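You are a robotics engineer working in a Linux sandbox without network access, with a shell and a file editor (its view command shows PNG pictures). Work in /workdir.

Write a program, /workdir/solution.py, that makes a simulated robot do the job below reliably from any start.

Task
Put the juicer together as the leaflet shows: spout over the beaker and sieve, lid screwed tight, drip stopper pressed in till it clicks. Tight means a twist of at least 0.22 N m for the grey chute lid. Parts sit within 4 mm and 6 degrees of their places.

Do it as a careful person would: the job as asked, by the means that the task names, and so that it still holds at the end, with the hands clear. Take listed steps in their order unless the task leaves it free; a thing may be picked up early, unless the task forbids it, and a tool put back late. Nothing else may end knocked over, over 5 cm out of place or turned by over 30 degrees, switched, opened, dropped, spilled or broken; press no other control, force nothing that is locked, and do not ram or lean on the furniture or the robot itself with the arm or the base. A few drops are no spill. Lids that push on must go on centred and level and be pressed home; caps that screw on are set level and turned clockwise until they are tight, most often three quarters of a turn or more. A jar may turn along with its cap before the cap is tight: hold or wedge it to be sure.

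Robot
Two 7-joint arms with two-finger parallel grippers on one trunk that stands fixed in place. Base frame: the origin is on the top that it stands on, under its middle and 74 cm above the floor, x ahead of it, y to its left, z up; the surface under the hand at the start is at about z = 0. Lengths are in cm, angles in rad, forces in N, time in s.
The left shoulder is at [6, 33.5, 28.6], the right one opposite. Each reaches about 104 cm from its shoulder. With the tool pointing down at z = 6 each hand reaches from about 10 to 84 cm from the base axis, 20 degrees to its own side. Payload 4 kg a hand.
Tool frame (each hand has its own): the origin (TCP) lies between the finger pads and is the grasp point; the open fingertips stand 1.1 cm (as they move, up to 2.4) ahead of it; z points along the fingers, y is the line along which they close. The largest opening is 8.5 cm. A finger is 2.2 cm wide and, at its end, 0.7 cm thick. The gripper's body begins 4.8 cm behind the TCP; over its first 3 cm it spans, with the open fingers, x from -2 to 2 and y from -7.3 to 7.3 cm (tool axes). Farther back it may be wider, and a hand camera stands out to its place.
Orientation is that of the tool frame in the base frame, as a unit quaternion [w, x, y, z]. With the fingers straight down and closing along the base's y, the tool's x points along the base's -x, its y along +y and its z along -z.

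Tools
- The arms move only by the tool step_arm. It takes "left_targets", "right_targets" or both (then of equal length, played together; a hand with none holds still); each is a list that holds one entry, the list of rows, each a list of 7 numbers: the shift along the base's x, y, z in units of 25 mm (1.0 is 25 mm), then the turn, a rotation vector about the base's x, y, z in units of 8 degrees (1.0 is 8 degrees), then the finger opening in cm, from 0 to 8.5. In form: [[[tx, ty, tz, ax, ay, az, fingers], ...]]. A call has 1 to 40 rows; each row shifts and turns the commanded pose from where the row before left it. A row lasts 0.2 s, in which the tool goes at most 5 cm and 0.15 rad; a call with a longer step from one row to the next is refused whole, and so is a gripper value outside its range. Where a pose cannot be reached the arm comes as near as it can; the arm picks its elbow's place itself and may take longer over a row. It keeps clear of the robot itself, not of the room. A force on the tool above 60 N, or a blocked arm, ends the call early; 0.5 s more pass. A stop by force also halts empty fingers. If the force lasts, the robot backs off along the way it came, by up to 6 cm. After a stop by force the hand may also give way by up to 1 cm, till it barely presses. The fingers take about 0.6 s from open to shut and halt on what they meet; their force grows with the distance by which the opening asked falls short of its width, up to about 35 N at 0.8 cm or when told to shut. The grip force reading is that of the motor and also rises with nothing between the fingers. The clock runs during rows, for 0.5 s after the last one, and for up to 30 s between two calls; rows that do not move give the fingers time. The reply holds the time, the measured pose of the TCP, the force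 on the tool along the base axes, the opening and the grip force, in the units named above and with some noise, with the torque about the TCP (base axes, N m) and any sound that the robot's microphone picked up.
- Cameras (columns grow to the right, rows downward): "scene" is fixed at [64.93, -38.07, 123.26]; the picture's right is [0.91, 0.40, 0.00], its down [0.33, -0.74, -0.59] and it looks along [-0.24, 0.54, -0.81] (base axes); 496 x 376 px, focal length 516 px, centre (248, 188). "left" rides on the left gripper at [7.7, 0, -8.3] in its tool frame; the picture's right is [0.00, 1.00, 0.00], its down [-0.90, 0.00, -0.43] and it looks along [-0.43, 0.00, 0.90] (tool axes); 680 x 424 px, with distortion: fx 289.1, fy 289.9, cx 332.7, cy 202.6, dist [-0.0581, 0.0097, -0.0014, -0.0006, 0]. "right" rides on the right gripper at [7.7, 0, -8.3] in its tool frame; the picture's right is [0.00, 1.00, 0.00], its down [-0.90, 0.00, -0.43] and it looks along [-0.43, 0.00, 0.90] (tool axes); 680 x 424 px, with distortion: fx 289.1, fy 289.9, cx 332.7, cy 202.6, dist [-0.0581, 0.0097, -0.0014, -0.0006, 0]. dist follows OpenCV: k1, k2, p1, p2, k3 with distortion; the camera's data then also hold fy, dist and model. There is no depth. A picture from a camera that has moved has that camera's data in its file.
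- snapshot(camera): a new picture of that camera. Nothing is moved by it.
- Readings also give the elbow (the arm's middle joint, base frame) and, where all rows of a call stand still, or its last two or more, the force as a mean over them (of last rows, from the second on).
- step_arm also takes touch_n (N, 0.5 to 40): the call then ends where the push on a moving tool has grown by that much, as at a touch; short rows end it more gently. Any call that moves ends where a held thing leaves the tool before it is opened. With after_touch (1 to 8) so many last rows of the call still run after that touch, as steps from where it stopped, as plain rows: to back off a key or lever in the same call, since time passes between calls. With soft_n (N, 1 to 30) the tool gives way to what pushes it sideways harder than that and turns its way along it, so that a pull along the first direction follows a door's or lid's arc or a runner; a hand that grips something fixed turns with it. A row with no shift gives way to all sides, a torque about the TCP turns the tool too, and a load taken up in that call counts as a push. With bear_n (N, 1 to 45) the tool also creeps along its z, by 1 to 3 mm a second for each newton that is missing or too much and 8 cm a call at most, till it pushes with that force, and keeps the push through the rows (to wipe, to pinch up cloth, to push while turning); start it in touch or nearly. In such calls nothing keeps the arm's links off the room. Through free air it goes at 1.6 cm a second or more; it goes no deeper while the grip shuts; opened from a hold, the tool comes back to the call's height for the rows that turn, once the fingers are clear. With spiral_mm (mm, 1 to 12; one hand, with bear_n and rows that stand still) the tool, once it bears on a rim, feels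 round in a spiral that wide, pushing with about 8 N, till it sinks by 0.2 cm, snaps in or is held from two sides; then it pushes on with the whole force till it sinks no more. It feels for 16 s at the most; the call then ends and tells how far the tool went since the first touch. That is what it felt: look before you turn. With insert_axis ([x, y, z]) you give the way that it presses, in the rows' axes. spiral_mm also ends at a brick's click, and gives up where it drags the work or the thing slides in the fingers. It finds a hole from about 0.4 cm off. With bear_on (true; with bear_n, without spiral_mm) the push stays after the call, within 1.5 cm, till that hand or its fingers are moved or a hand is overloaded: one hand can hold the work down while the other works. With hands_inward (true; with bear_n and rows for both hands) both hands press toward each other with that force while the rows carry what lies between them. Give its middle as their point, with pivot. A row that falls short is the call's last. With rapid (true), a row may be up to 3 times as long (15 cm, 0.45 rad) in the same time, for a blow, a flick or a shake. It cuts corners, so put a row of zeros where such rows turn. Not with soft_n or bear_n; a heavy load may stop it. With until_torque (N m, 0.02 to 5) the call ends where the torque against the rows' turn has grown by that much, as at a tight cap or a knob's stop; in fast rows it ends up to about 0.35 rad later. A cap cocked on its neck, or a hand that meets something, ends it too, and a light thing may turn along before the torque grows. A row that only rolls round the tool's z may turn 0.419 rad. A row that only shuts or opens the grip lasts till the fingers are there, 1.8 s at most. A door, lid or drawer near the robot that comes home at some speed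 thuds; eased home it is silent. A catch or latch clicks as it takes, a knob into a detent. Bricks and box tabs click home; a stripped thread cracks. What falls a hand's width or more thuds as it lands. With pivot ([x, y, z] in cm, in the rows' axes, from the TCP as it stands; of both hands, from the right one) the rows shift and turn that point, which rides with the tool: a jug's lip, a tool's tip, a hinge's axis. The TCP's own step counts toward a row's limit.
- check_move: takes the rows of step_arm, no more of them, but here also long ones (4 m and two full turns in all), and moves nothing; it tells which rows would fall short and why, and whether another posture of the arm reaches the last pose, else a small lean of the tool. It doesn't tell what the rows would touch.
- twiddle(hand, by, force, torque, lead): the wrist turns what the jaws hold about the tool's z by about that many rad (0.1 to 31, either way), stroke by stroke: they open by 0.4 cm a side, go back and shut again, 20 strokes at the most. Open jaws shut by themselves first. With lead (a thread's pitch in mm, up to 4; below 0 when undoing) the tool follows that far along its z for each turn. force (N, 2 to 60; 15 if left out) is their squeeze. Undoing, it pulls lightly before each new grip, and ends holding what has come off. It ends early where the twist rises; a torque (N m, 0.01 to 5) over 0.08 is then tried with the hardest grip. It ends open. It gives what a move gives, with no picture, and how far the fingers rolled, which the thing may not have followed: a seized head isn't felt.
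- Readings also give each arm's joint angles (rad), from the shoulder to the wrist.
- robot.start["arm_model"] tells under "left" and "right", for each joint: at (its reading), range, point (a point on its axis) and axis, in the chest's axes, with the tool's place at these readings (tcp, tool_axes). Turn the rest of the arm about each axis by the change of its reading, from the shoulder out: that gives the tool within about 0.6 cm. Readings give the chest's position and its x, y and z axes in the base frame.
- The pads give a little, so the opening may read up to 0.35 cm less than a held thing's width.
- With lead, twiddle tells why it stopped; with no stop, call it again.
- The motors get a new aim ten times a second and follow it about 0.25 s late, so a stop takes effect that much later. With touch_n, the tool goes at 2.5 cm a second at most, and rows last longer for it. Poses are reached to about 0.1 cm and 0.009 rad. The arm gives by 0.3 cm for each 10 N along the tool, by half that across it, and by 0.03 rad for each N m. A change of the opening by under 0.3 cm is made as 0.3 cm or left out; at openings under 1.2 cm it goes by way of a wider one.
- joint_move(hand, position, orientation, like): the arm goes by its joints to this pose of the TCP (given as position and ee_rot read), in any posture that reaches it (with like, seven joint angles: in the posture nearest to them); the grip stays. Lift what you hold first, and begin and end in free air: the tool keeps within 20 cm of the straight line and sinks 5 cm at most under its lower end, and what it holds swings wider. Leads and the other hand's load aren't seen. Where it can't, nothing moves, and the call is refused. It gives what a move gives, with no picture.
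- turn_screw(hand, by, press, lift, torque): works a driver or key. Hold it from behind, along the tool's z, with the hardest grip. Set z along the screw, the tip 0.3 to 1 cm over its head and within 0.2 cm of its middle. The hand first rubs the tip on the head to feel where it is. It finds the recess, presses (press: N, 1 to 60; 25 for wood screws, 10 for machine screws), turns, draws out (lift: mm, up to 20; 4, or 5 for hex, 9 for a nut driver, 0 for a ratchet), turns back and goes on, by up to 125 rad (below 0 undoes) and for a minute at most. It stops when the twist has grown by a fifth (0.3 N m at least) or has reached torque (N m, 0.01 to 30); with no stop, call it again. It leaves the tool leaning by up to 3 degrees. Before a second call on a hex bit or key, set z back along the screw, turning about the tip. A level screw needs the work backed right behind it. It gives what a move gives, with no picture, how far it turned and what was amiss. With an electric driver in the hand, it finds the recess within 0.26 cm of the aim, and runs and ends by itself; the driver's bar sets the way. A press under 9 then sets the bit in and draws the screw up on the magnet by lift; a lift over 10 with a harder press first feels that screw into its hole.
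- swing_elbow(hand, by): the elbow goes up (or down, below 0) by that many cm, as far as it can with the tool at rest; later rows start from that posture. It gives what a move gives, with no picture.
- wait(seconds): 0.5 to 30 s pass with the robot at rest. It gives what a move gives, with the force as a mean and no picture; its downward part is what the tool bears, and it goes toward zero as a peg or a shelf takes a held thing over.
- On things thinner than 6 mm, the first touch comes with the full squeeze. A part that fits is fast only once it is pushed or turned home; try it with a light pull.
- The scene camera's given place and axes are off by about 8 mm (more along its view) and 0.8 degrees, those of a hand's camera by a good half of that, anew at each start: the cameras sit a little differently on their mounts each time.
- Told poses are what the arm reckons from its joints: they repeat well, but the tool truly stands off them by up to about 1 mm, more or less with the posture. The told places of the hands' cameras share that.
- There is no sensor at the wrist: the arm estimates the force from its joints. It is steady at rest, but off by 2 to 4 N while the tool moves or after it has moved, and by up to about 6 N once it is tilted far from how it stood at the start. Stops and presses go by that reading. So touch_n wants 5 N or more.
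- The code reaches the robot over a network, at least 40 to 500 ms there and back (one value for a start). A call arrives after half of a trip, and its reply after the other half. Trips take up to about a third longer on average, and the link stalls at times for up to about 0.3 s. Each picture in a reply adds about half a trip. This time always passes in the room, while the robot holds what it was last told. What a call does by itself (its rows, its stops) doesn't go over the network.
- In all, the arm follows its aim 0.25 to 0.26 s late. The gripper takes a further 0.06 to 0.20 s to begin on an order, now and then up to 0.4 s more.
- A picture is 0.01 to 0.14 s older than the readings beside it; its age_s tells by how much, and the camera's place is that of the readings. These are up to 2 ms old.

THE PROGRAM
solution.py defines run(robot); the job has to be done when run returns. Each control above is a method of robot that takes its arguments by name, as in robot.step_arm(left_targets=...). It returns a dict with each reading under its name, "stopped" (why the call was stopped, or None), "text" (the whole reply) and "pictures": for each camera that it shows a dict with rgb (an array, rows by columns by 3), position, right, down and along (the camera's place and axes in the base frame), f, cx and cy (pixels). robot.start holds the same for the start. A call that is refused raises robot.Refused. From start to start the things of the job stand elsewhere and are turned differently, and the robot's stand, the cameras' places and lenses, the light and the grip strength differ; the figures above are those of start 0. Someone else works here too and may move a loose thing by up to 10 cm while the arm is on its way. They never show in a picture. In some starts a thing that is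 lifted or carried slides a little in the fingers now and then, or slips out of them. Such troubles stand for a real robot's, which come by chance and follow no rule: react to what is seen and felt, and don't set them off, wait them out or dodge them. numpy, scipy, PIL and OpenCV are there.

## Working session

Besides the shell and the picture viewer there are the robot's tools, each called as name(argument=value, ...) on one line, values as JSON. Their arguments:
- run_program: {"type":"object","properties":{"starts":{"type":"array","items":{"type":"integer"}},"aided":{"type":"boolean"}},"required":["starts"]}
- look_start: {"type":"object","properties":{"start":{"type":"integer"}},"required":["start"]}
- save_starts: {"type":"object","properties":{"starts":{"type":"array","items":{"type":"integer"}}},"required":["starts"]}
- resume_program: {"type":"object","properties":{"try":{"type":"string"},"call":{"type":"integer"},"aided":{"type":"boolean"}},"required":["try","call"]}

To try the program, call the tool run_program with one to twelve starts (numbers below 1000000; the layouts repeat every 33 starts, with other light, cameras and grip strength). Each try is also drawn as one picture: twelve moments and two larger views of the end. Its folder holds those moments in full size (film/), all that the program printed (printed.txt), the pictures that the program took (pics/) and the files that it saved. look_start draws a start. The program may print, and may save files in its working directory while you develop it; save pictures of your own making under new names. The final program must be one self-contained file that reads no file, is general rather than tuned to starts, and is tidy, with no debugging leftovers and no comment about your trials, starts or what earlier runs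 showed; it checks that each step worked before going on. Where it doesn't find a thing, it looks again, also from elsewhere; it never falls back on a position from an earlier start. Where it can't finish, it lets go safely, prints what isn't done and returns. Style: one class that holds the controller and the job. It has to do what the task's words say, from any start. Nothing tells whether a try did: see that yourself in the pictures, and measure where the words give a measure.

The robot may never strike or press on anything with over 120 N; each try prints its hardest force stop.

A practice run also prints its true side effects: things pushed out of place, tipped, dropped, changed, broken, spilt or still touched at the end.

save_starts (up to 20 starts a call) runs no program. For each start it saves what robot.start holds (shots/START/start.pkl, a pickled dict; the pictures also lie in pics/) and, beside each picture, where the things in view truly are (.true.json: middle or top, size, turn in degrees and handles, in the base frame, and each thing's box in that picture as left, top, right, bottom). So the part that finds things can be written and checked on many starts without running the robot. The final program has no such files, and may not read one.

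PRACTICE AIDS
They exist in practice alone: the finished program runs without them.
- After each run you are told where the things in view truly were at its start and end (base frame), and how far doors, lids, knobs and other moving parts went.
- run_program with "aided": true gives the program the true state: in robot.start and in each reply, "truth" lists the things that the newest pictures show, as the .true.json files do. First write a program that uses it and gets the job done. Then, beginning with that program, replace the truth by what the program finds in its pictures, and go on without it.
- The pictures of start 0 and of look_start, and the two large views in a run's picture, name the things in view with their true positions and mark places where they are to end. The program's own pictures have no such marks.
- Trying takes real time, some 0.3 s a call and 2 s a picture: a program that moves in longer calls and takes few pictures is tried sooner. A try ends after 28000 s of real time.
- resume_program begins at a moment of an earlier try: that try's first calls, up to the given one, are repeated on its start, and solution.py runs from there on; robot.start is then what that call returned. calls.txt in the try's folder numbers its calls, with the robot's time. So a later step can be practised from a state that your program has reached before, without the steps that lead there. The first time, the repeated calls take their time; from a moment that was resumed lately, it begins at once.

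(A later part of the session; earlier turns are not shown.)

```bash
cd /workdir; cat dev/geom.py dev/parts.py; cat dev/log2.sh
```

```text
import itertools
import math
import re
from functools import partial
from types import SimpleNamespace as Record

import cv2
import numpy as np
from scipy.spatial.transform import Rotation

UP = np.array([0.0, 0.0, 1.0])


# ---------------------------------------------------------------- poses

def turn(vector):
    return Rotation.from_rotvec(vector).as_matrix()


def rotvec(matrix):
    return Rotation.from_matrix(matrix[:3, :3]).as_rotvec()


def pose(position, rotation=None):
    out = np.eye(4)
    out[:3, 3] = position
    if rotation is not None:
        out[:3, :3] = rotation
    return out


def upright(position, yaw=0.0):
    return pose(position, turn(UP * math.radians(yaw)))


def inverse(frame):
    return pose(-frame[:3, 3] @ frame[:3, :3], frame[:3, :3].T)


def apply(frame, points):
    return np.asarray(points, float) @ frame[:3, :3].T + frame[:3, 3]


def nudged(frame, step):
    """The frame shifted by step[:3] and turned by step[3:], both in its own axes."""
    return frame @ pose(step[:3], turn(step[3:6]))


def shifted(frame, shift):
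    return pose(frame[:3, 3] + shift, frame[:3, :3])


def unit(vectors):
    return vectors / (np.linalg.norm(vectors, axis=-1, keepdims=True) + 1e-12)


def yaw_of(frame):
    return math.degrees(math.atan2(frame[1, 0] - frame[0, 1], frame[0, 0] + frame[1, 1]))


def tilt_of(frame):
    return math.degrees(math.acos(min(1.0, max(-1.0, frame[2, 2]))))


def wrapped(angle):
    return (angle + 180.0) % 360.0 - 180.0


# ---------------------------------------------------------------- shapes

def make_shape(lathes=(), boxes=(), step=0.3):
    """A solid of turned profiles (x, y, closed loop of (r, z)) and boxes, with its edges sampled."""
    cones, edges = [], []
    for x, y, loop in lathes:
        loop = np.array(loop, float)
        sides = unit(np.roll(loop, -1, 0) - loop)
        for i, (r, z) in enumerate(loop):
            r1, z1 = loop[(i + 1) % len(loop)]
            if max(r, r1) > 0:
                cones.append((x, y, r, z, r1, z1 + 1e-3 * (z1 == z)))
            if r > 0:
                count = max(20, int(2 * math.pi * r / step))
                angle = np.arange(count) * 2 * math.pi / count
                out = np.stack([np.cos(angle), np.sin(angle), 0 * angle], 1)
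                normals = [dz * out - dr * UP for dr, dz in (sides[i - 1], sides[i])]
                edges.append(np.stack([out * r + (x, y, z), np.cross(UP, out), *normals], 1))
    axes = np.eye(3)
    for box in np.reshape(boxes, (-1, 3, 2)):
        for a, b, c in ((0, 1, 2), (1, 2, 0), (2, 0, 1)):
            count = max(2, int((box[a, 1] - box[a, 0]) / step * 1.5))
            run = np.linspace(*box[a], count + 2)[1:-1, None] * axes[a]
            for i, j in ((0, 0), (0, 1), (1, 0), (1, 1)):
                points = run + box[b, i] * axes[b] + box[c, j] * axes[c]
                edges.append(np.stack(np.broadcast_arrays(
                    points, axes[a], axes[b] * (2 * i - 1), axes[c] * (2 * j - 1)), 1))
    edges = np.concatenate(edges)
    low, high = edges[:, 0].min(0), edges[:, 0].max(0)
    return Record(cones=np.reshape(cones, (-1, 6)), boxes=np.reshape(boxes, (-1, 3, 2)), edges=edges,
                  middle=(low + high) / 2, reach=np.linalg.norm(high - low) / 2, top=high[2], step=step,
                  is_round=not len(boxes))


def first_hit(shape, origins, rays):
    """How far along each ray the shape is met (inf where it is missed), in the shape's frame."""
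    best = np.full(len(rays), np.inf)
    origins = np.broadcast_to(origins, rays.shape)
    near = np.linalg.norm(np.cross(shape.middle - origins, rays), axis=1) < shape.reach
    o, d = origins[near, None], rays[near, None]
    found = np.full(len(o), np.inf)
    with np.errstate(divide="ignore", invalid="ignore"):
        if len(shape.cones):
            x, y, r0, z0, r1, z1 = shape.cones.T
            slope = (r1 - r0) / (z1 - z0)
            ox, oy, radius, grow = o[..., 0] - x, o[..., 1] - y, r0 + slope * (o[..., 2] - z0), slope * d[..., 2]
            a = d[..., 0] ** 2 + d[..., 1] ** 2 - grow ** 2
            b = ox * d[..., 0] + oy * d[..., 1] - radius * grow
            root = np.sqrt(b * b - a * (ox * ox + oy * oy - radius * radius))
            for t in ((-b - root) / a, (-b + root) / a):
                along = (o[..., 2] + t * d[..., 2] - z0) / (z1 - z0)
                found = np.minimum(found, np.where((t > 0) & (along >= 0) & (along <= 1), t, np.inf).min(1))
        if len(shape.boxes):
            t = (shape.boxes - o[..., None]) / d[..., None]
            enter, leave = t.min(3).max(2), t.max(3).min(2)
            found = np.minimum(found, np.where((enter < leave) & (leave > 0), np.maximum(enter, 0), np.inf).min(1))
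    best[near] = found
    return best


def outline(shape, eye):
    """Points and tangents of the edges that an eye sees, and which of them are contours."""
    points, tangents, first, second = shape.edges.transpose(1, 0, 2)
    sees_first, sees_second = ((eye - points) * first).sum(1) > 0, ((eye - points) * second).sum(1) > 0
    contour = sees_first != sees_second
    keep = contour | (sees_first & ((first * second).sum(1) < 0.6))
    points, tangents, contour = [points[keep]], [tangents[keep]], [contour[keep]]
    for x, y, r0, z0, r1, z1 in shape.cones:
        count = int(math.hypot(r1 - r0, z1 - z0) / shape.step * 1.5)
        cosine = (r0 - (r1 - r0) / (z1 - z0) * (z0 - eye[2])) / (math.hypot(eye[0] - x, eye[1] - y) + 1e-9)
        if count and abs(cosine) < 0.95:
            for side in (-1, 1):
                angle = math.atan2(eye[1] - y, eye[0] - x) + side * math.acos(cosine)
                out = np.array([math.cos(angle), math.sin(angle), 0.0])
                start, run = out * r0 + (x, y, z0), out * (r1 - r0) + UP * (z1 - z0)
                points.append(start + np.linspace(0, 1, count + 2)[1:-1, None] * run)
                tangents.append(np.tile(unit(run), (count, 1)))
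                contour.append(np.ones(count, bool))
    points, tangents, contour = map(np.concatenate, (points, tangents, contour))
    rays = unit(eye - points)
    lifted = points + 0.06 * rays
    free = np.isinf(first_hit(shape, lifted, rays))
    return points[free], tangents[free], contour[free]


# ---------------------------------------------------------------- the juicer

def ring(inner, outer, low, high):
    return [(inner, low), (outer, low), (outer, high), (inner, high)]


def turned(*loops, step=0.3):
    return make_shape([(0, 0, loop) for loop in loops], step=step)


TUMBLER = turned([(0, 0), (2.58, 0), (2.9, 8.4), (2.69, 8.4), (2.42, 0.4), (0, 0.4)])

# Each shape has its origin in the middle of its foot; the spout and the beaker's ring lie toward -y.
SHAPES = {
    "base": make_shape(
        [(0, 0, [(0, 0), (6, 0), (6, 1.5), (5.65, 9.4), (5.5, 9.8), (5.1, 10), (0.5, 10), (0.5, 14.47),
                 (0.38, 14.6), (0, 14.6)]),
         (0, -10, ring(2.74, 3.14, 0.5, 1.02)), (0, 10, ring(2.74, 3.14, 0.5, 1.02))],
        [(-3.6, 3.6, 3.12, 3.6, 10, 10.62), (-3.6, 3.6, -3.6, -3.12, 10, 10.62),
         (3.12, 3.6, -3.6, 3.6, 10, 10.62), (-3.6, -3.12, -3.6, 3.6, 10, 10.62)]),
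    "beaker": TUMBLER,
    "cup": TUMBLER,
    "sieve": turned([(0, 0), (2.05, 0), (2.35, 1.75), (2.95, 1.75), (2.95, 2.9), (2.65, 2.9), (2.65, 2.08),
                     (2.12, 2.08), (1.85, 0.1), (0, 0.1)]),
    "bowl": make_shape(
        [(0, 0, [(0.555, 0.8), (5.4, 0.8), (5.4, 6), (5.13, 6), (4.99, 5.84), (5, 1.17), (1.1, 1.17), (1.1, 2.2),
                 (0.555, 2.2)]),
         (0, -8.6, ring(0.42, 0.845, 2.4, 3.34))],
        [(-0.97, 0.97, -9.65, -5.2, 1.3, 2.36), (-1.68, 1.68, 5.1, 8.0, 1.3, 3.33),
         (-1.68, 1.68, 8.6, 9.05, 1.3, 3.33), (1.22, 1.68, 8.0, 8.6, 1.3, 3.33), (-1.68, -1.22, 8.0, 8.6, 1.3, 3.33),
         (1.4, 1.68, 9.05, 10, 1.3, 2.9), (-1.68, -1.4, 9.05, 10, 1.3, 2.9)]),
    "gate": make_shape(boxes=[(-1.285, 1.285, -0.57, 0.57, 2.05, 3.55), (-1.13, 1.13, -0.21, 0.21, 0, 2.05)],
                       step=0.2),
    "stopper": turned([(0, 0), (0.38, 0), (0.38, 0.9), (0.85, 0.9), (0.85, 2.15), (0.78, 2.33), (0.6, 2.4), (0, 2.4)],
                      step=0.15),
    "seal": turned([(1.17, 0), (1.8, 0), (1.8, 1.28), (1.26, 1.28), (1.15, 1.15)], step=0.2),
    "wiper": turned(ring(4.42, 4.88, 4.8, 6), ring(4.42, 4.88, 0, 0.5)),
    "basket": turned([(1.9, 0), (3.25, 0), (4.05, 5), (4.23, 5), (4.24, 7), (3.82, 7), (3.82, 5), (3.03, 0.4),
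                      (1.9, 0.3)]),
    "auger": turned([(0, 0), (1.98, 0), (1.98, 0.5), (2.34, 1), (2.34, 1.8), (1.8, 3.2), (1.2, 3.78), (0.8, 3.78),
                     (0.8, 5.66), (0.68, 5.8), (0, 5.8)], step=0.2),
    "lid": turned([(5.55, 0), (5.85, 0), (5.85, 3.6), (2.3, 3.6), (2.3, 8), (1.88, 8), (1.88, 3.3), (5.55, 3.3)]),
    "hopper": turned([(2.45, 0), (2.7, 0), (2.7, 1.5), (4.3, 3.1), (4.3, 4.2), (4.05, 4.2), (4.05, 3.3), (2.42, 1.52),
                      (1.87, 1.5), (1.87, 1.25), (2.45, 1.25)]),
    "pusher": turned([(0, 0), (1.72, 0), (1.72, 4.6), (2.25, 4.6), (2.25, 5), (1.4, 5), (1.4, 8.45), (1.3, 8.7),
                      (1.05, 8.8), (0, 8.8)], step=0.25),
}


def part(host, seat, entry, width, tip, wall=0.0, spins=24, leans=(0,), push=0.4, play=0.25, shown=0.45, spare=None,
         stands=True):
    """A step of the leaflet.

    host, seat: what the part goes on, and where; entry: how far above the seat it first meets the host;
    width, tip: the gripped width and the fingertips' height on the part; wall: the radius of a pinched wall;
    spins: in how many turns about its axis it is the same; leans: the tool's usual leans, in degrees;
    push: how far below the seat it is aimed; play: how far above the seat it may be let go;
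    shown: the share of its outline that must show on the seat; spare: width and tip of a crosswise grip, for when
    it lies; stands: whether it stays upright without a holder.
    """
    return Record(**locals())


LEAFLET = {
    "cup": part("base", (0, 10, 0.58), 0.5, 5.8, 6.9, leans=(0, 10, -10, 20, -20), spare=(5.6, 4.6)),
    "beaker": part("base", (0, -10, 0.58), 0.5, 5.8, 6.9, leans=(0, 10, -10, 20, -20), spare=(5.6, 4.6)),
    "sieve": part("beaker", (0, 0, 6.65), 1.75, 5.9, 1.6, leans=(0, 10, -10, 20, -20)),
    "bowl": part("base", (0, 0, 10), 4.6, 0.52, 3.9, wall=5.14, spins=1),
    "gate": part("bowl", (0, 8.3, 1.6), 1.75, 1.2, 2.2, spins=2, leans=(0, 10, -10), push=0.0, spare=(2.57, 1.9),
                 stands=False),
    "stopper": part("bowl", (0, -8.6, 2.47), 0.9, 1.7, 1.1, push=0.0, play=0.12, shown=0.68, spare=(1.7, 0.75),
                    stands=False),
    "seal": part("bowl", (0, 0, 1.17), 1.0, 3.6, 0.6, leans=(4, -4), play=0.4),
    "wiper": part("bowl", (0, 0, 1.17), 4.85, 0.6, 5.0, wall=4.58),
    "basket": part("bowl", (0, 0, 1.17), 6.0, 0.59, 6.1, wall=3.955),
    "auger": part("bowl", (0, 0, 2.45), 2.2, 1.6, 4.1, play=0.8, spare=(4.68, 0.5)),
    "lid": part("bowl", (0, 0, 5.2), 2.0, 4.6, 5.9, play=0.65),
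    "hopper": part("lid", (0, 0, 6.75), 1.25, 0.4, 3.3, wall=4.1, play=0.6),
    "pusher": part("hopper", (0, 0, -3.1), 4.6, 2.8, 6.9, play=0.8, spare=(2.8, 5.9)),
}

# Tones, as against the middle tone of the room.
COLOURS = {
    "base": (0.08, -0.07, 0.0), "beaker": (0.72, -0.85, -0.8), "cup": (0.04, 0.08, -1.65), "sieve": (0.05, 0.01, 0.0),
    "bowl": (0.0, 0.04, -0.14), "gate": (0.18, -0.8, -0.2), "stopper": (0.55, -0.6, -0.2), "seal": (0.82, -0.06, -0.4),
    "wiper": (-0.38, -0.45, -0.45), "basket": (0.06, 0.01, -0.8), "auger": (0.39, -0.33, -0.62),
    "lid": (0.01, 0.03, 0.0), "hopper": (0.09, -0.09, 0.18), "pusher": (0.06, 0.01, -1.0),
}

# Glossy walls mirror the board, so that only this much of their outline shows.
CLARITY = {"cup": 0.7, "beaker": 0.9}
#!/bin/bash
grep -v "\] snap " /workdir/runs/$1/log.txt | sed 's/stopped in row \([0-9]*\) (\(left\|right\) hand): the force on the tool changed by as much as was asked[^[]*/TOUCH /; s/stopped in row 2 (left hand): //; s/; the commanded pose is now the measured one//; s/, .insert_axis.: \[0, 0, -1\]//' | cut -c1-${2:-260}
```

```bash
cd /workdir; cat dev/vis.py dev/search.py; cat dev/tools.py
```

```text
# ---------------------------------------------------------------- pictures

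CHANCE = 0.25


def fingertip(opening):
    """How far the fingertips stand ahead of the TCP."""
    return 5.715 * math.sqrt(1 - (opening / 11.43 - 0.085) ** 2) - 3.25


def gripper_boxes(opening):
    """Fingers, links, body and camera as boxes in the tool frame."""
    inner, tip = opening / 2, fingertip(opening)
    finger = [(1.1, inner, inner + 0.75, tip - 0.7, tip),
              (1.1, inner, inner + 1.45, tip - 4.2, tip - 0.7),
              (1.9, inner, inner + 3.1, tip - 5.8, tip - 4.2),
              (1.9, 0.5, 5.0 + inner / 2, -7.0, tip - 5.8),
              (1.9, 0.5, 7.3, -10.0, -7.0)]
    boxes = [(-x, x, *sorted((side * y0, side * y1)), z0, z1) for x, y0, y1, z0, z1 in finger for side in (-1, 1)]
    return boxes + [(-2.0, 2.0, -4.0, 4.0, -8.0, -4.8), (-6.0, 4.5, -4.5, 4.5, -26.0, -8.0)]


def make_view(picture, tool, opening):
    rgb = picture["rgb"].astype(np.float32)
    axes = Rotation.from_matrix(np.array([picture[k] for k in ("right", "down", "along")]).T).as_matrix()
    return Record(rgb=rgb, smooth=cv2.GaussianBlur(rgb, (0, 0), 0.7), told=pose(picture["position"], axes),
                  focal=np.array([picture["f"], picture.get("fy", picture["f"])]),
                  centre=np.array([picture["cx"], picture["cy"]]), dist=picture.get("dist", np.zeros(5)),
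                  tool=tool, hand=make_shape(boxes=gripper_boxes(opening), step=9.0), edges=None)


def project(view, points):
    """Pixels of points given in the camera's frame."""
    depth = np.maximum(points[..., 2], 0.5)
    x, y = points[..., 0] / depth, points[..., 1] / depth
    k1, k2, p1, p2, k3 = view.dist
    r2 = np.minimum(x * x + y * y, 4.0)
    radial = 1 + r2 * (k1 + r2 * (k2 + r2 * k3))
    return np.stack([x * radial + 2 * p1 * x * y + p2 * (r2 + 2 * x * x),
                     y * radial + p1 * (r2 + 2 * y * y) + 2 * p2 * x * y], -1) * view.focal + view.centre


def within(view, pixels, margin=5):
    return ((pixels > margin) & (pixels < np.array(view.rgb.shape[1::-1]) - margin)).all(-1)


def sample(image, pixels, mode=cv2.INTER_LINEAR):
    pixels = pixels.astype(np.float32)
    return cv2.remap(image, pixels[..., 0], pixels[..., 1], mode, borderMode=cv2.BORDER_REPLICATE)


def unhidden(points, eye, blockers):
    """Which points an eye sees past the blockers, each a (shape, frame)."""
    free = np.ones(len(points), bool)
    for shape, frame in blockers:
        back = inverse(frame)
        origin = apply(back, eye)
        rays = apply(back, points) - origin
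        length = np.linalg.norm(rays, axis=1)
        free &= first_hit(shape, origin, rays / length[:, None]) > length - 0.15
    return free


def seen_outline(view, camera, shape, frame, blockers):
    """The shape's visible edge points (own frame), their pixels and their normals in the picture."""
    points, tangents, contour = outline(shape, apply(inverse(frame), camera[:3, 3]))
    local = inverse(camera) @ frame
    pixels = project(view, apply(local, points))
    keep = within(view, pixels) & unhidden(apply(frame, points), camera[:3, 3], [(view.hand, view.tool)] + blockers)
    along = unit(project(view, apply(local, points + 0.01 * tangents)) - pixels)
    return points[keep], pixels[keep], along[keep, ::-1] * (1, -1), contour[keep]


def edge_offsets(view, pixels, normals, width, count=5):
    """The strongest edges along each normal: their offsets in pixels and strengths from 0 to 1."""
    steps = np.arange(-width - 1.5, width + 1.6, 0.5)
    line = pixels[:, None] + steps[:, None] * normals[:, None]
    along = normals[:, None, ::-1] * (1, -1)
    colour = sum(sample(view.smooth, line + k * along, cv2.INTER_CUBIC) for k in (-1.3, 0, 1.3)) / 3
    colour = np.sqrt(np.maximum(colour, 0) + 12) * 22
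    slope = np.linalg.norm(colour[:, 2:] - colour[:, :-2], axis=2)
    before, here, after = slope[:, :-2], slope[:, 1:-1], slope[:, 2:]
    strength = np.where((here > before) & (here >= after), here ** 2 / (here ** 2 + 36), 0)
    offset = steps[2:-2] + 0.25 * np.clip((before - after) / (before - 2 * here + after - 1e-6), -1, 1)
    order = np.argsort(-strength, 1)[:, :count]
    return np.take_along_axis(offset, order, 1), np.take_along_axis(strength, order, 1)


def fit(scene, sigma, spreads=(4, 2.5, 1.5, 1.0, 0.7), start=None):
    """Fits unknowns with the given prior spread so that modelled edges lie on pictured ones.

    scene(x) lists (view, camera, shape, frame, blockers). Returns x and each entry's share of matched contour.
    """
    sigma = np.asarray(sigma, float)
    x = np.zeros(len(sigma)) if start is None else np.array(start, float)
    shares = np.zeros(len(scene(x)))
    for spread in spreads:
        trials = [scene(x + 1e-4 * step) for step in np.eye(len(x))]
        rows = []
        for i, (view, camera, shape, frame, blockers) in enumerate(scene(x)):
            points, pixels, normals, contour = seen_outline(view, camera, shape, frame, blockers)
            if len(points) < 12:
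                continue
            moved = [project(view, apply(inverse(t[i][1]) @ t[i][3], points)) for t in trials]
            slopes = ((np.array(moved) - pixels) * normals).sum(2).T / 1e-4
            weights = np.where(contour, 1.0, 0.6) * min(1.0, 60 / len(points))
            rows.append((slopes, *edge_offsets(view, pixels, normals, 2 + 2.5 * spread), weights,
                         np.full(len(points), i), contour))
        if not rows:
            break
        slopes, offsets, strengths, weights, owner, contour = map(np.concatenate, zip(*rows))
        step = np.zeros(len(x))
        for _ in range(8):
            votes = strengths * np.exp(-0.5 * ((offsets - (slopes @ step)[:, None]) / spread) ** 2)
            votes *= (weights / (votes.sum(1) + 0.3) / max(spread, 0.7) ** 2)[:, None]
            normal = slopes.T @ (slopes * votes.sum(1)[:, None]) + np.diag(sigma ** -2)
            step = np.linalg.solve(normal, slopes.T @ (votes * offsets).sum(1) - x / sigma ** 2)
        x += step
        matched = (strengths * np.exp(-0.5 * ((offsets - (slopes @ step)[:, None]) / 0.9) ** 2)).max(1)
        shares = np.bincount(owner, matched * contour, len(shares)) / (np.bincount(owner, contour, len(shares)) + 1e-9)
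    return x, shares


def tones(rgb):
    """Colours as logarithms: red over green, blue over green, and brightness."""
    logs = np.log(np.maximum(rgb, 0) + 12.0)
    return np.stack([logs[..., 0] - logs[..., 1], logs[..., 2] - logs[..., 1], logs.mean(-1)], -1)


def likeness(seen, colour):
    """From 0 to 1, how like the colour the white-balanced tones are."""
    spread = 0.07 + 0.25 * math.hypot(*colour[:2]) + 0.02 * colour[2] ** 2
    return np.exp(-0.5 * (((seen - colour) / (spread, spread, 0.55)) ** 2).sum(-1))


def surface(shape, eye):
    """Up to 40 points spread over the side of the shape that an eye sees."""
    ahead = unit(shape.middle - eye)
    side = unit(np.cross(ahead, (0.3, 0.5, 0.1)))
    grid = np.mgrid[-1:1:15j, -1:1:15j].reshape(2, -1).T * shape.reach * 0.8
    rays = unit(shape.middle + grid @ (side, np.cross(ahead, side)) - eye)
    hits = first_hit(shape, eye, rays)
    met = np.isfinite(hits)
    return thinned(eye + rays[met] * hits[met, None], 40)


def thinned(items, count):
    return items[np.linspace(0, len(items) - 1, min(len(items), count)).astype(int)]


def edge_map(view):
    """For eight directions, how clearly each pixel lies on an edge across that direction."""
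    if view.edges is None:
        colour = np.sqrt(np.maximum(view.smooth, 0) + 12) * 22
        across, down = (cv2.Sobel(colour, -1, *order, scale=0.125) for order in ((1, 0), (0, 1)))
        slopes = np.array([np.linalg.norm(across * math.cos(a) + down * math.sin(a), axis=2)
                           for a in np.arange(8) * math.pi / 8])
        clear = np.maximum(slopes - np.roll(slopes, 4, 0), 0) ** 2
        view.edges = np.array([cv2.GaussianBlur(cv2.dilate(x, None), (0, 0), 0.7) for x in clear / (clear + 25)])
        view.edges[:, blind(view)] = CHANCE
    return view.edges


def blind(view):
    """The pixels that show nothing of the room: the gripper and the picture's border."""
    height, width = view.rgb.shape[:2]
    pixels = np.mgrid[0:height:4, 0:width:4][::-1].transpose(1, 2, 0) + 1.5
    lens = np.array([(view.focal[0], 0, view.centre[0]), (0, view.focal[1], view.centre[1]), (0, 0, 1)])
    flat = cv2.undistortPoints(pixels.reshape(-1, 1, 2), lens, np.array(view.dist, float))[:, 0]
    local = inverse(view.tool) @ view.told
    hits = first_hit(view.hand, local[:3, 3], unit(np.c_[flat, np.ones(len(flat))]) @ local[:3, :3].T)
    mask = cv2.resize(np.uint8(np.isfinite(hits)).reshape(pixels.shape[:2]), (width, height)) > 0
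    mask[[0, -1]] = mask[:, [0, -1]] = True
    return mask


def pixels_of(view, local, points):
    """Row and column of each point in each of the poses, which are given in the camera's frame."""
    pixels = project(view, np.float32(points @ local[:, :3, :3].transpose(0, 2, 1) + local[:, None, :3, 3]))
    return tuple(np.clip(np.round(pixels[..., ::-1]), 0, np.array(view.rgb.shape[:2]) - 1).astype(int).transpose(2, 0, 1))


def match(view, camera, shape, frames):
    """How well the outline lies on pictured edges in each of these poses, which must be much alike."""
    local = inverse(camera) @ frames
    middle = local[len(local) // 2]
    points, tangents, contour = (thinned(items, 130) for items in outline(shape, inverse(middle)[:3, 3]))
    weights = np.where(contour, 1.0, 0.5)
    along = project(view, apply(middle, points + 0.01 * tangents)) - project(view, apply(middle, points))
    layer = (np.round(np.arctan2(along[:, 1], along[:, 0]) * 8 / math.pi).astype(int) + 4) % 8
    return edge_map(view)[(layer, *pixels_of(view, local, points))] @ weights / weights.sum()


def overlap(one, other):
    """Whether one (shape, frame) stands over the other."""
    for (shape, frame), (below, place) in ((one, other), (other, one)):
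        back = inverse(place)
        points = apply(back, apply(frame, thinned(shape.edges[:, 0], 80)) + 40 * UP)
        if np.isfinite(first_hit(below, points, np.tile(-back[:3, 2], (len(points), 1)))).mean() > 0.25:
            return True
    return False


def standing_poses(shape):
    return [upright((0, 0, 0), yaw) for yaw in range(0, 1 if shape.is_round else 360, 24)]


def cocked_poses(shape):
    """The shape upright, and tilted about its middle to all sides."""
    tilts = [np.zeros(3)] + [apply(upright((0, 0, 0), yaw), (tilt, 0, 0))
                             for tilt, step in ((0.22, 60), (0.45, 36)) for yaw in range(0, 360, step)]
    return [pose(shape.middle, turn(tilt)) @ pose(-shape.middle) for tilt in tilts]


def resting_poses(shape):
    """The ways in which the shape can stand or lie on a level top at height 0, its middle over the origin."""
    points, poses = shape.edges[:, 0] - shape.middle, []
    for around in (0,) if shape.is_round else (0, 90):
        turns = [turn((0, a, 0)) @ turn(UP * math.radians(around)) for a in np.radians(np.arange(360))]
        heights = np.array([-(points @ rotation[2]).min() for rotation in turns])
        for a in range(1, 180) if around else range(181):
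            if heights[a] <= heights[np.arange(a - 6, a + 7)].min():
                resting = pose(UP * heights[a] - turns[a] @ shape.middle, turns[a])
                yaws = (0,) if shape.is_round and a in (0, 180) else range(0, 360, 20)
                poses += [upright((0, 0, 0), yaw) @ resting for yaw in yaws]
    return poses


def candidates(views, shape, colour, poses, centres, step, count=6):
    """The likeliest places of a shape in any of the poses, within 3 cm of the centres.

    views: (view, camera, white-balanced tones) each.
    """
    side = np.arange(-round(3 / step), round(3 / step) + 1) * step
    offsets = np.array([(x, y, 0) for x in side for y in side])
    paints = [np.where(blind(view), 0.0, likeness(seen, colour)) for view, _, seen in views]
    found = []
    for centre in centres:
        watching = [(view, camera, paint) for (view, camera, _), paint in zip(views, paints)
                    if within(view, project(view, apply(inverse(camera), centre)), -15)]
        for frame in poses if watching else ():
            frames = np.tile(shifted(frame, centre), (len(offsets), 1, 1))
            frames[:, :3, 3] += offsets
            shares = []
            for view, camera, paint in watching:
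                points = surface(shape, apply(inverse(shifted(frame, centre)), camera[:3, 3]))
                shares.append(paint[pixels_of(view, inverse(camera) @ frames, points)].sum(1) / max(1, len(points)))
            if np.max(shares) < 0.15:
                break
            scores = sum((match(view, camera, shape, frames) - CHANCE) * np.sqrt(share)
                         for (view, camera, _), share in zip(watching, shares)) / math.sqrt(len(watching))
            found.append((scores.max(), frames[scores.argmax()]))
    best = []
    for _, frame in sorted(found, key=lambda entry: -entry[0]):
        near = [np.linalg.norm(apply(frame, shape.middle) - apply(other, shape.middle)) < 1.5 for other in best]
        alike = [np.linalg.norm(rotvec(inverse(other) @ frame)) < 0.6 for other in best]
        if len(best) < count and sum(near) < 3 and not np.logical_and(near, alike).any():
            best.append(frame)
    return best
import pickle, glob, sys
for f in ('geom','vis'): exec(open(f'/workdir/dev/{f}.py').read())
def qpose(p,q): return pose(p,Rotation.from_quat([q[1],q[2],q[3],q[0]]).as_matrix())
def loadv(f,h='left'):
    p=pickle.load(open(f,'rb')); v=make_view(p,qpose(p[h+'_position'],p[h+'_ee_rot']),p[h+'_opening']); v.name=f.split('/')[-1][:-4]; v.raw=p; return v
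def tile(v,camera,items,size=480,blockers=[],label=''):
    U=[];C=[]
    for sh,F in items:
        P,uv,n,con=seen_outline(v,camera,sh,F,blockers); U.append(uv); C.append(con)
    uv=np.concatenate(U); con=np.concatenate(C)
    if len(uv)<3: return cv2.resize(np.uint8(v.rgb[:,:,::-1]),(size,size))
    m=(uv.min(0)+uv.max(0))/2; k=size/((uv.max(0)-uv.min(0)).max()*1.1+6)
    M=np.array([[k,0,size/2-k*m[0]],[0,k,size/2-k*m[1]]])
    im=cv2.warpAffine(np.uint8(v.rgb[:,:,::-1]),M,(size,size),flags=cv2.INTER_CUBIC)
    for q,cc in zip(uv@M[:,:2].T+M[:,2],con): cv2.circle(im,tuple(int(round(a*16)) for a in q),13,(255,0,255) if cc else (255,200,0),-1,cv2.LINE_AA,4)
    cv2.putText(im,'%s %s %.1fpx/cm'%(getattr(v,'name',''),label,abs(k)*289/np.linalg.norm(camera[:3,3]-apply(items[0][1],items[0][0].middle))),(3,12),0,.45,(0,255,255)); return im
def sheet(t,cols,out='/workdir/pics/a.png'):
    t=list(t)
    while len(t)%cols: t.append(t[0]*0)
    cv2.imwrite(out,np.vstack([np.hstack(t[i:i+cols]) for i in range(0,len(t),cols)]))
np.set_printoptions(precision=3,suppress=True,linewidth=170)
a_=math.radians(25.5)
LENS=pose((7.644,-.061,-8.3),np.array([[0,1,0],[-math.cos(a_),0,-math.sin(a_)],[-math.sin(a_),0,math.cos(a_)]]).T)
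def loadv(f,h='left',g=8.5):
    p=pickle.load(open(f,'rb')); v=make_view(p,None,p.get('opening',g)); v.tool=p['tool'] if 'tool' in p else v.told@inverse(LENS); v.name=f.split('/')[-1][:-4]; v.raw=p; return v
exec(open('/workdir/dev/parts.py').read())
def loadv(f,g=8.5):
    p=pickle.load(open(f,'rb'))
    if p['rgb'].ndim<3: p['rgb']=cv2.imdecode(p['rgb'],1)
    v=make_view(p,None,p.get('opening',g)); v.tool=p['tool'] if 'tool' in p else v.told@inverse(LENS); v.name=f.split('/')[-1][:-4]; v.raw=p
    v.state=p.get('state'); v.cam=nudged(v.told,v.state['mount']) if v.state else v.told
    return v
def crop(v,point,size=480,half=3.0,cam=None):
    cam=v.cam if cam is None else cam
    l=apply(inverse(cam),point); m=project(v,l); k=size/(2*half*289/l[2])
    M=np.array([[k,0,size/2-k*m[0]],[0,k,size/2-k*m[1]]])
    im=cv2.warpAffine(np.uint8(v.rgb[:,:,::-1]),M,(size,size),flags=cv2.INTER_CUBIC)
    cv2.putText(im,v.name,(3,12),0,.45,(0,255,255)); return im,M
def over(v,im,M,shape,F,blockers=[],cam=None,col=None):
    P,uv,n,con=seen_outline(v,v.cam if cam is None else cam,shape,F,blockers)
    for q,cc in zip(uv@M[:,:2].T+M[:,2],con): cv2.circle(im,tuple(int(round(a*16)) for a in q),13,col or ((255,0,255) if cc else (255,200,0)),-1,cv2.LINE_AA,4)
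    return im
```

```bash
cd /workdir; ls runs | tail -20; grep -n ">>>\|DROP\|CASE" runs/024_start125/log.txt | cut -c1-200; echo; grep -n ">>>\|DROP\|CASE" runs/024_start127/log.txt | cut -c1-200
```

```text
017_start103
018_start103
019_start111
019_start112
020_start113
020_start114
020_start115
020_start116
020_start117
020_start118
021_start113
022_start113
023_start121
023_start122
023_start123
023_start124
024_start125
024_start126
024_start127
024_start128
1:CASE Dev.drops={'sieve':0.95,'bowl':0.95,'seal':0.95,'wiper':0.95,'basket':0.95,'lid':0.95,'hopper':0.95}
33:>>> base: in place
59:>>> cup: in place
85:>>> beaker: in place
99:   DROP sieve [23.5 25.  13.5] tilt 0 yaw 120
101:>>> sieve: dropped on purpose
129:>>> beaker: in place
132:>>> sieve: in place
147:   DROP bowl [23.42 35.   16.72] tilt 0 yaw 0
149:>>> bowl: dropped on purpose
199:>>> cup: in place
202:>>> beaker: in place
205:>>> sieve: in place
208:>>> bowl: in place
236:>>> gate: in place
280:>>> stopper: in place
292:   DROP seal [23.49 35.02 18.83] tilt 0 yaw -165
294:>>> seal: dropped on purpose
357:>>> seal: in place
371:   DROP wiper [23.4  35.   18.88] tilt 0 yaw 180
373:>>> wiper: dropped on purpose
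428:>>> wiper: in place
442:   DROP basket [23.36 34.99 20.04] tilt 0 yaw 179
444:>>> basket: dropped on purpose
470:>>> basket: it is no longer where it was
495:>>> basket: it is no longer where it was
519:>>> basket: it is no longer where it was
561:>>> basket: it is no longer where it was
596:>>> basket: in place
622:>>> auger: in place
636:   DROP lid [23.4  34.94 21.09] tilt 0 yaw -165
638:>>> lid: dropped on purpose
659:>>> lid: in place
673:   DROP hopper [23.55 35.02 26.22] tilt 0 yaw 179
675:>>> hopper: dropped on purpose
737:>>> hopper: in place
763:>>> pusher: in place
766:>>> The juicer is put together.

1:CASE Dev.drops={'beaker':0.9,'stopper':0.3,'wiper':0.4,'pusher':0.4}
35:>>> base: in place
62:>>> cup: in place
70:>>> beaker: it is no longer where it was
94:   DROP beaker [23.46 25.03 13.52] tilt 0 yaw 120
96:>>> beaker: dropped on purpose
107:>>> beaker: the hand cannot get at it
117:>>> beaker: the hand cannot get at it
127:>>> beaker: the hand cannot get at it
137:>>> beaker: the hand cannot get at it
148:>>> beaker: the hand cannot get at it
153:>>> Not done: beaker, sieve, bowl, gate, stopper, seal, wiper, basket, auger, lid, hopper, pusher
```

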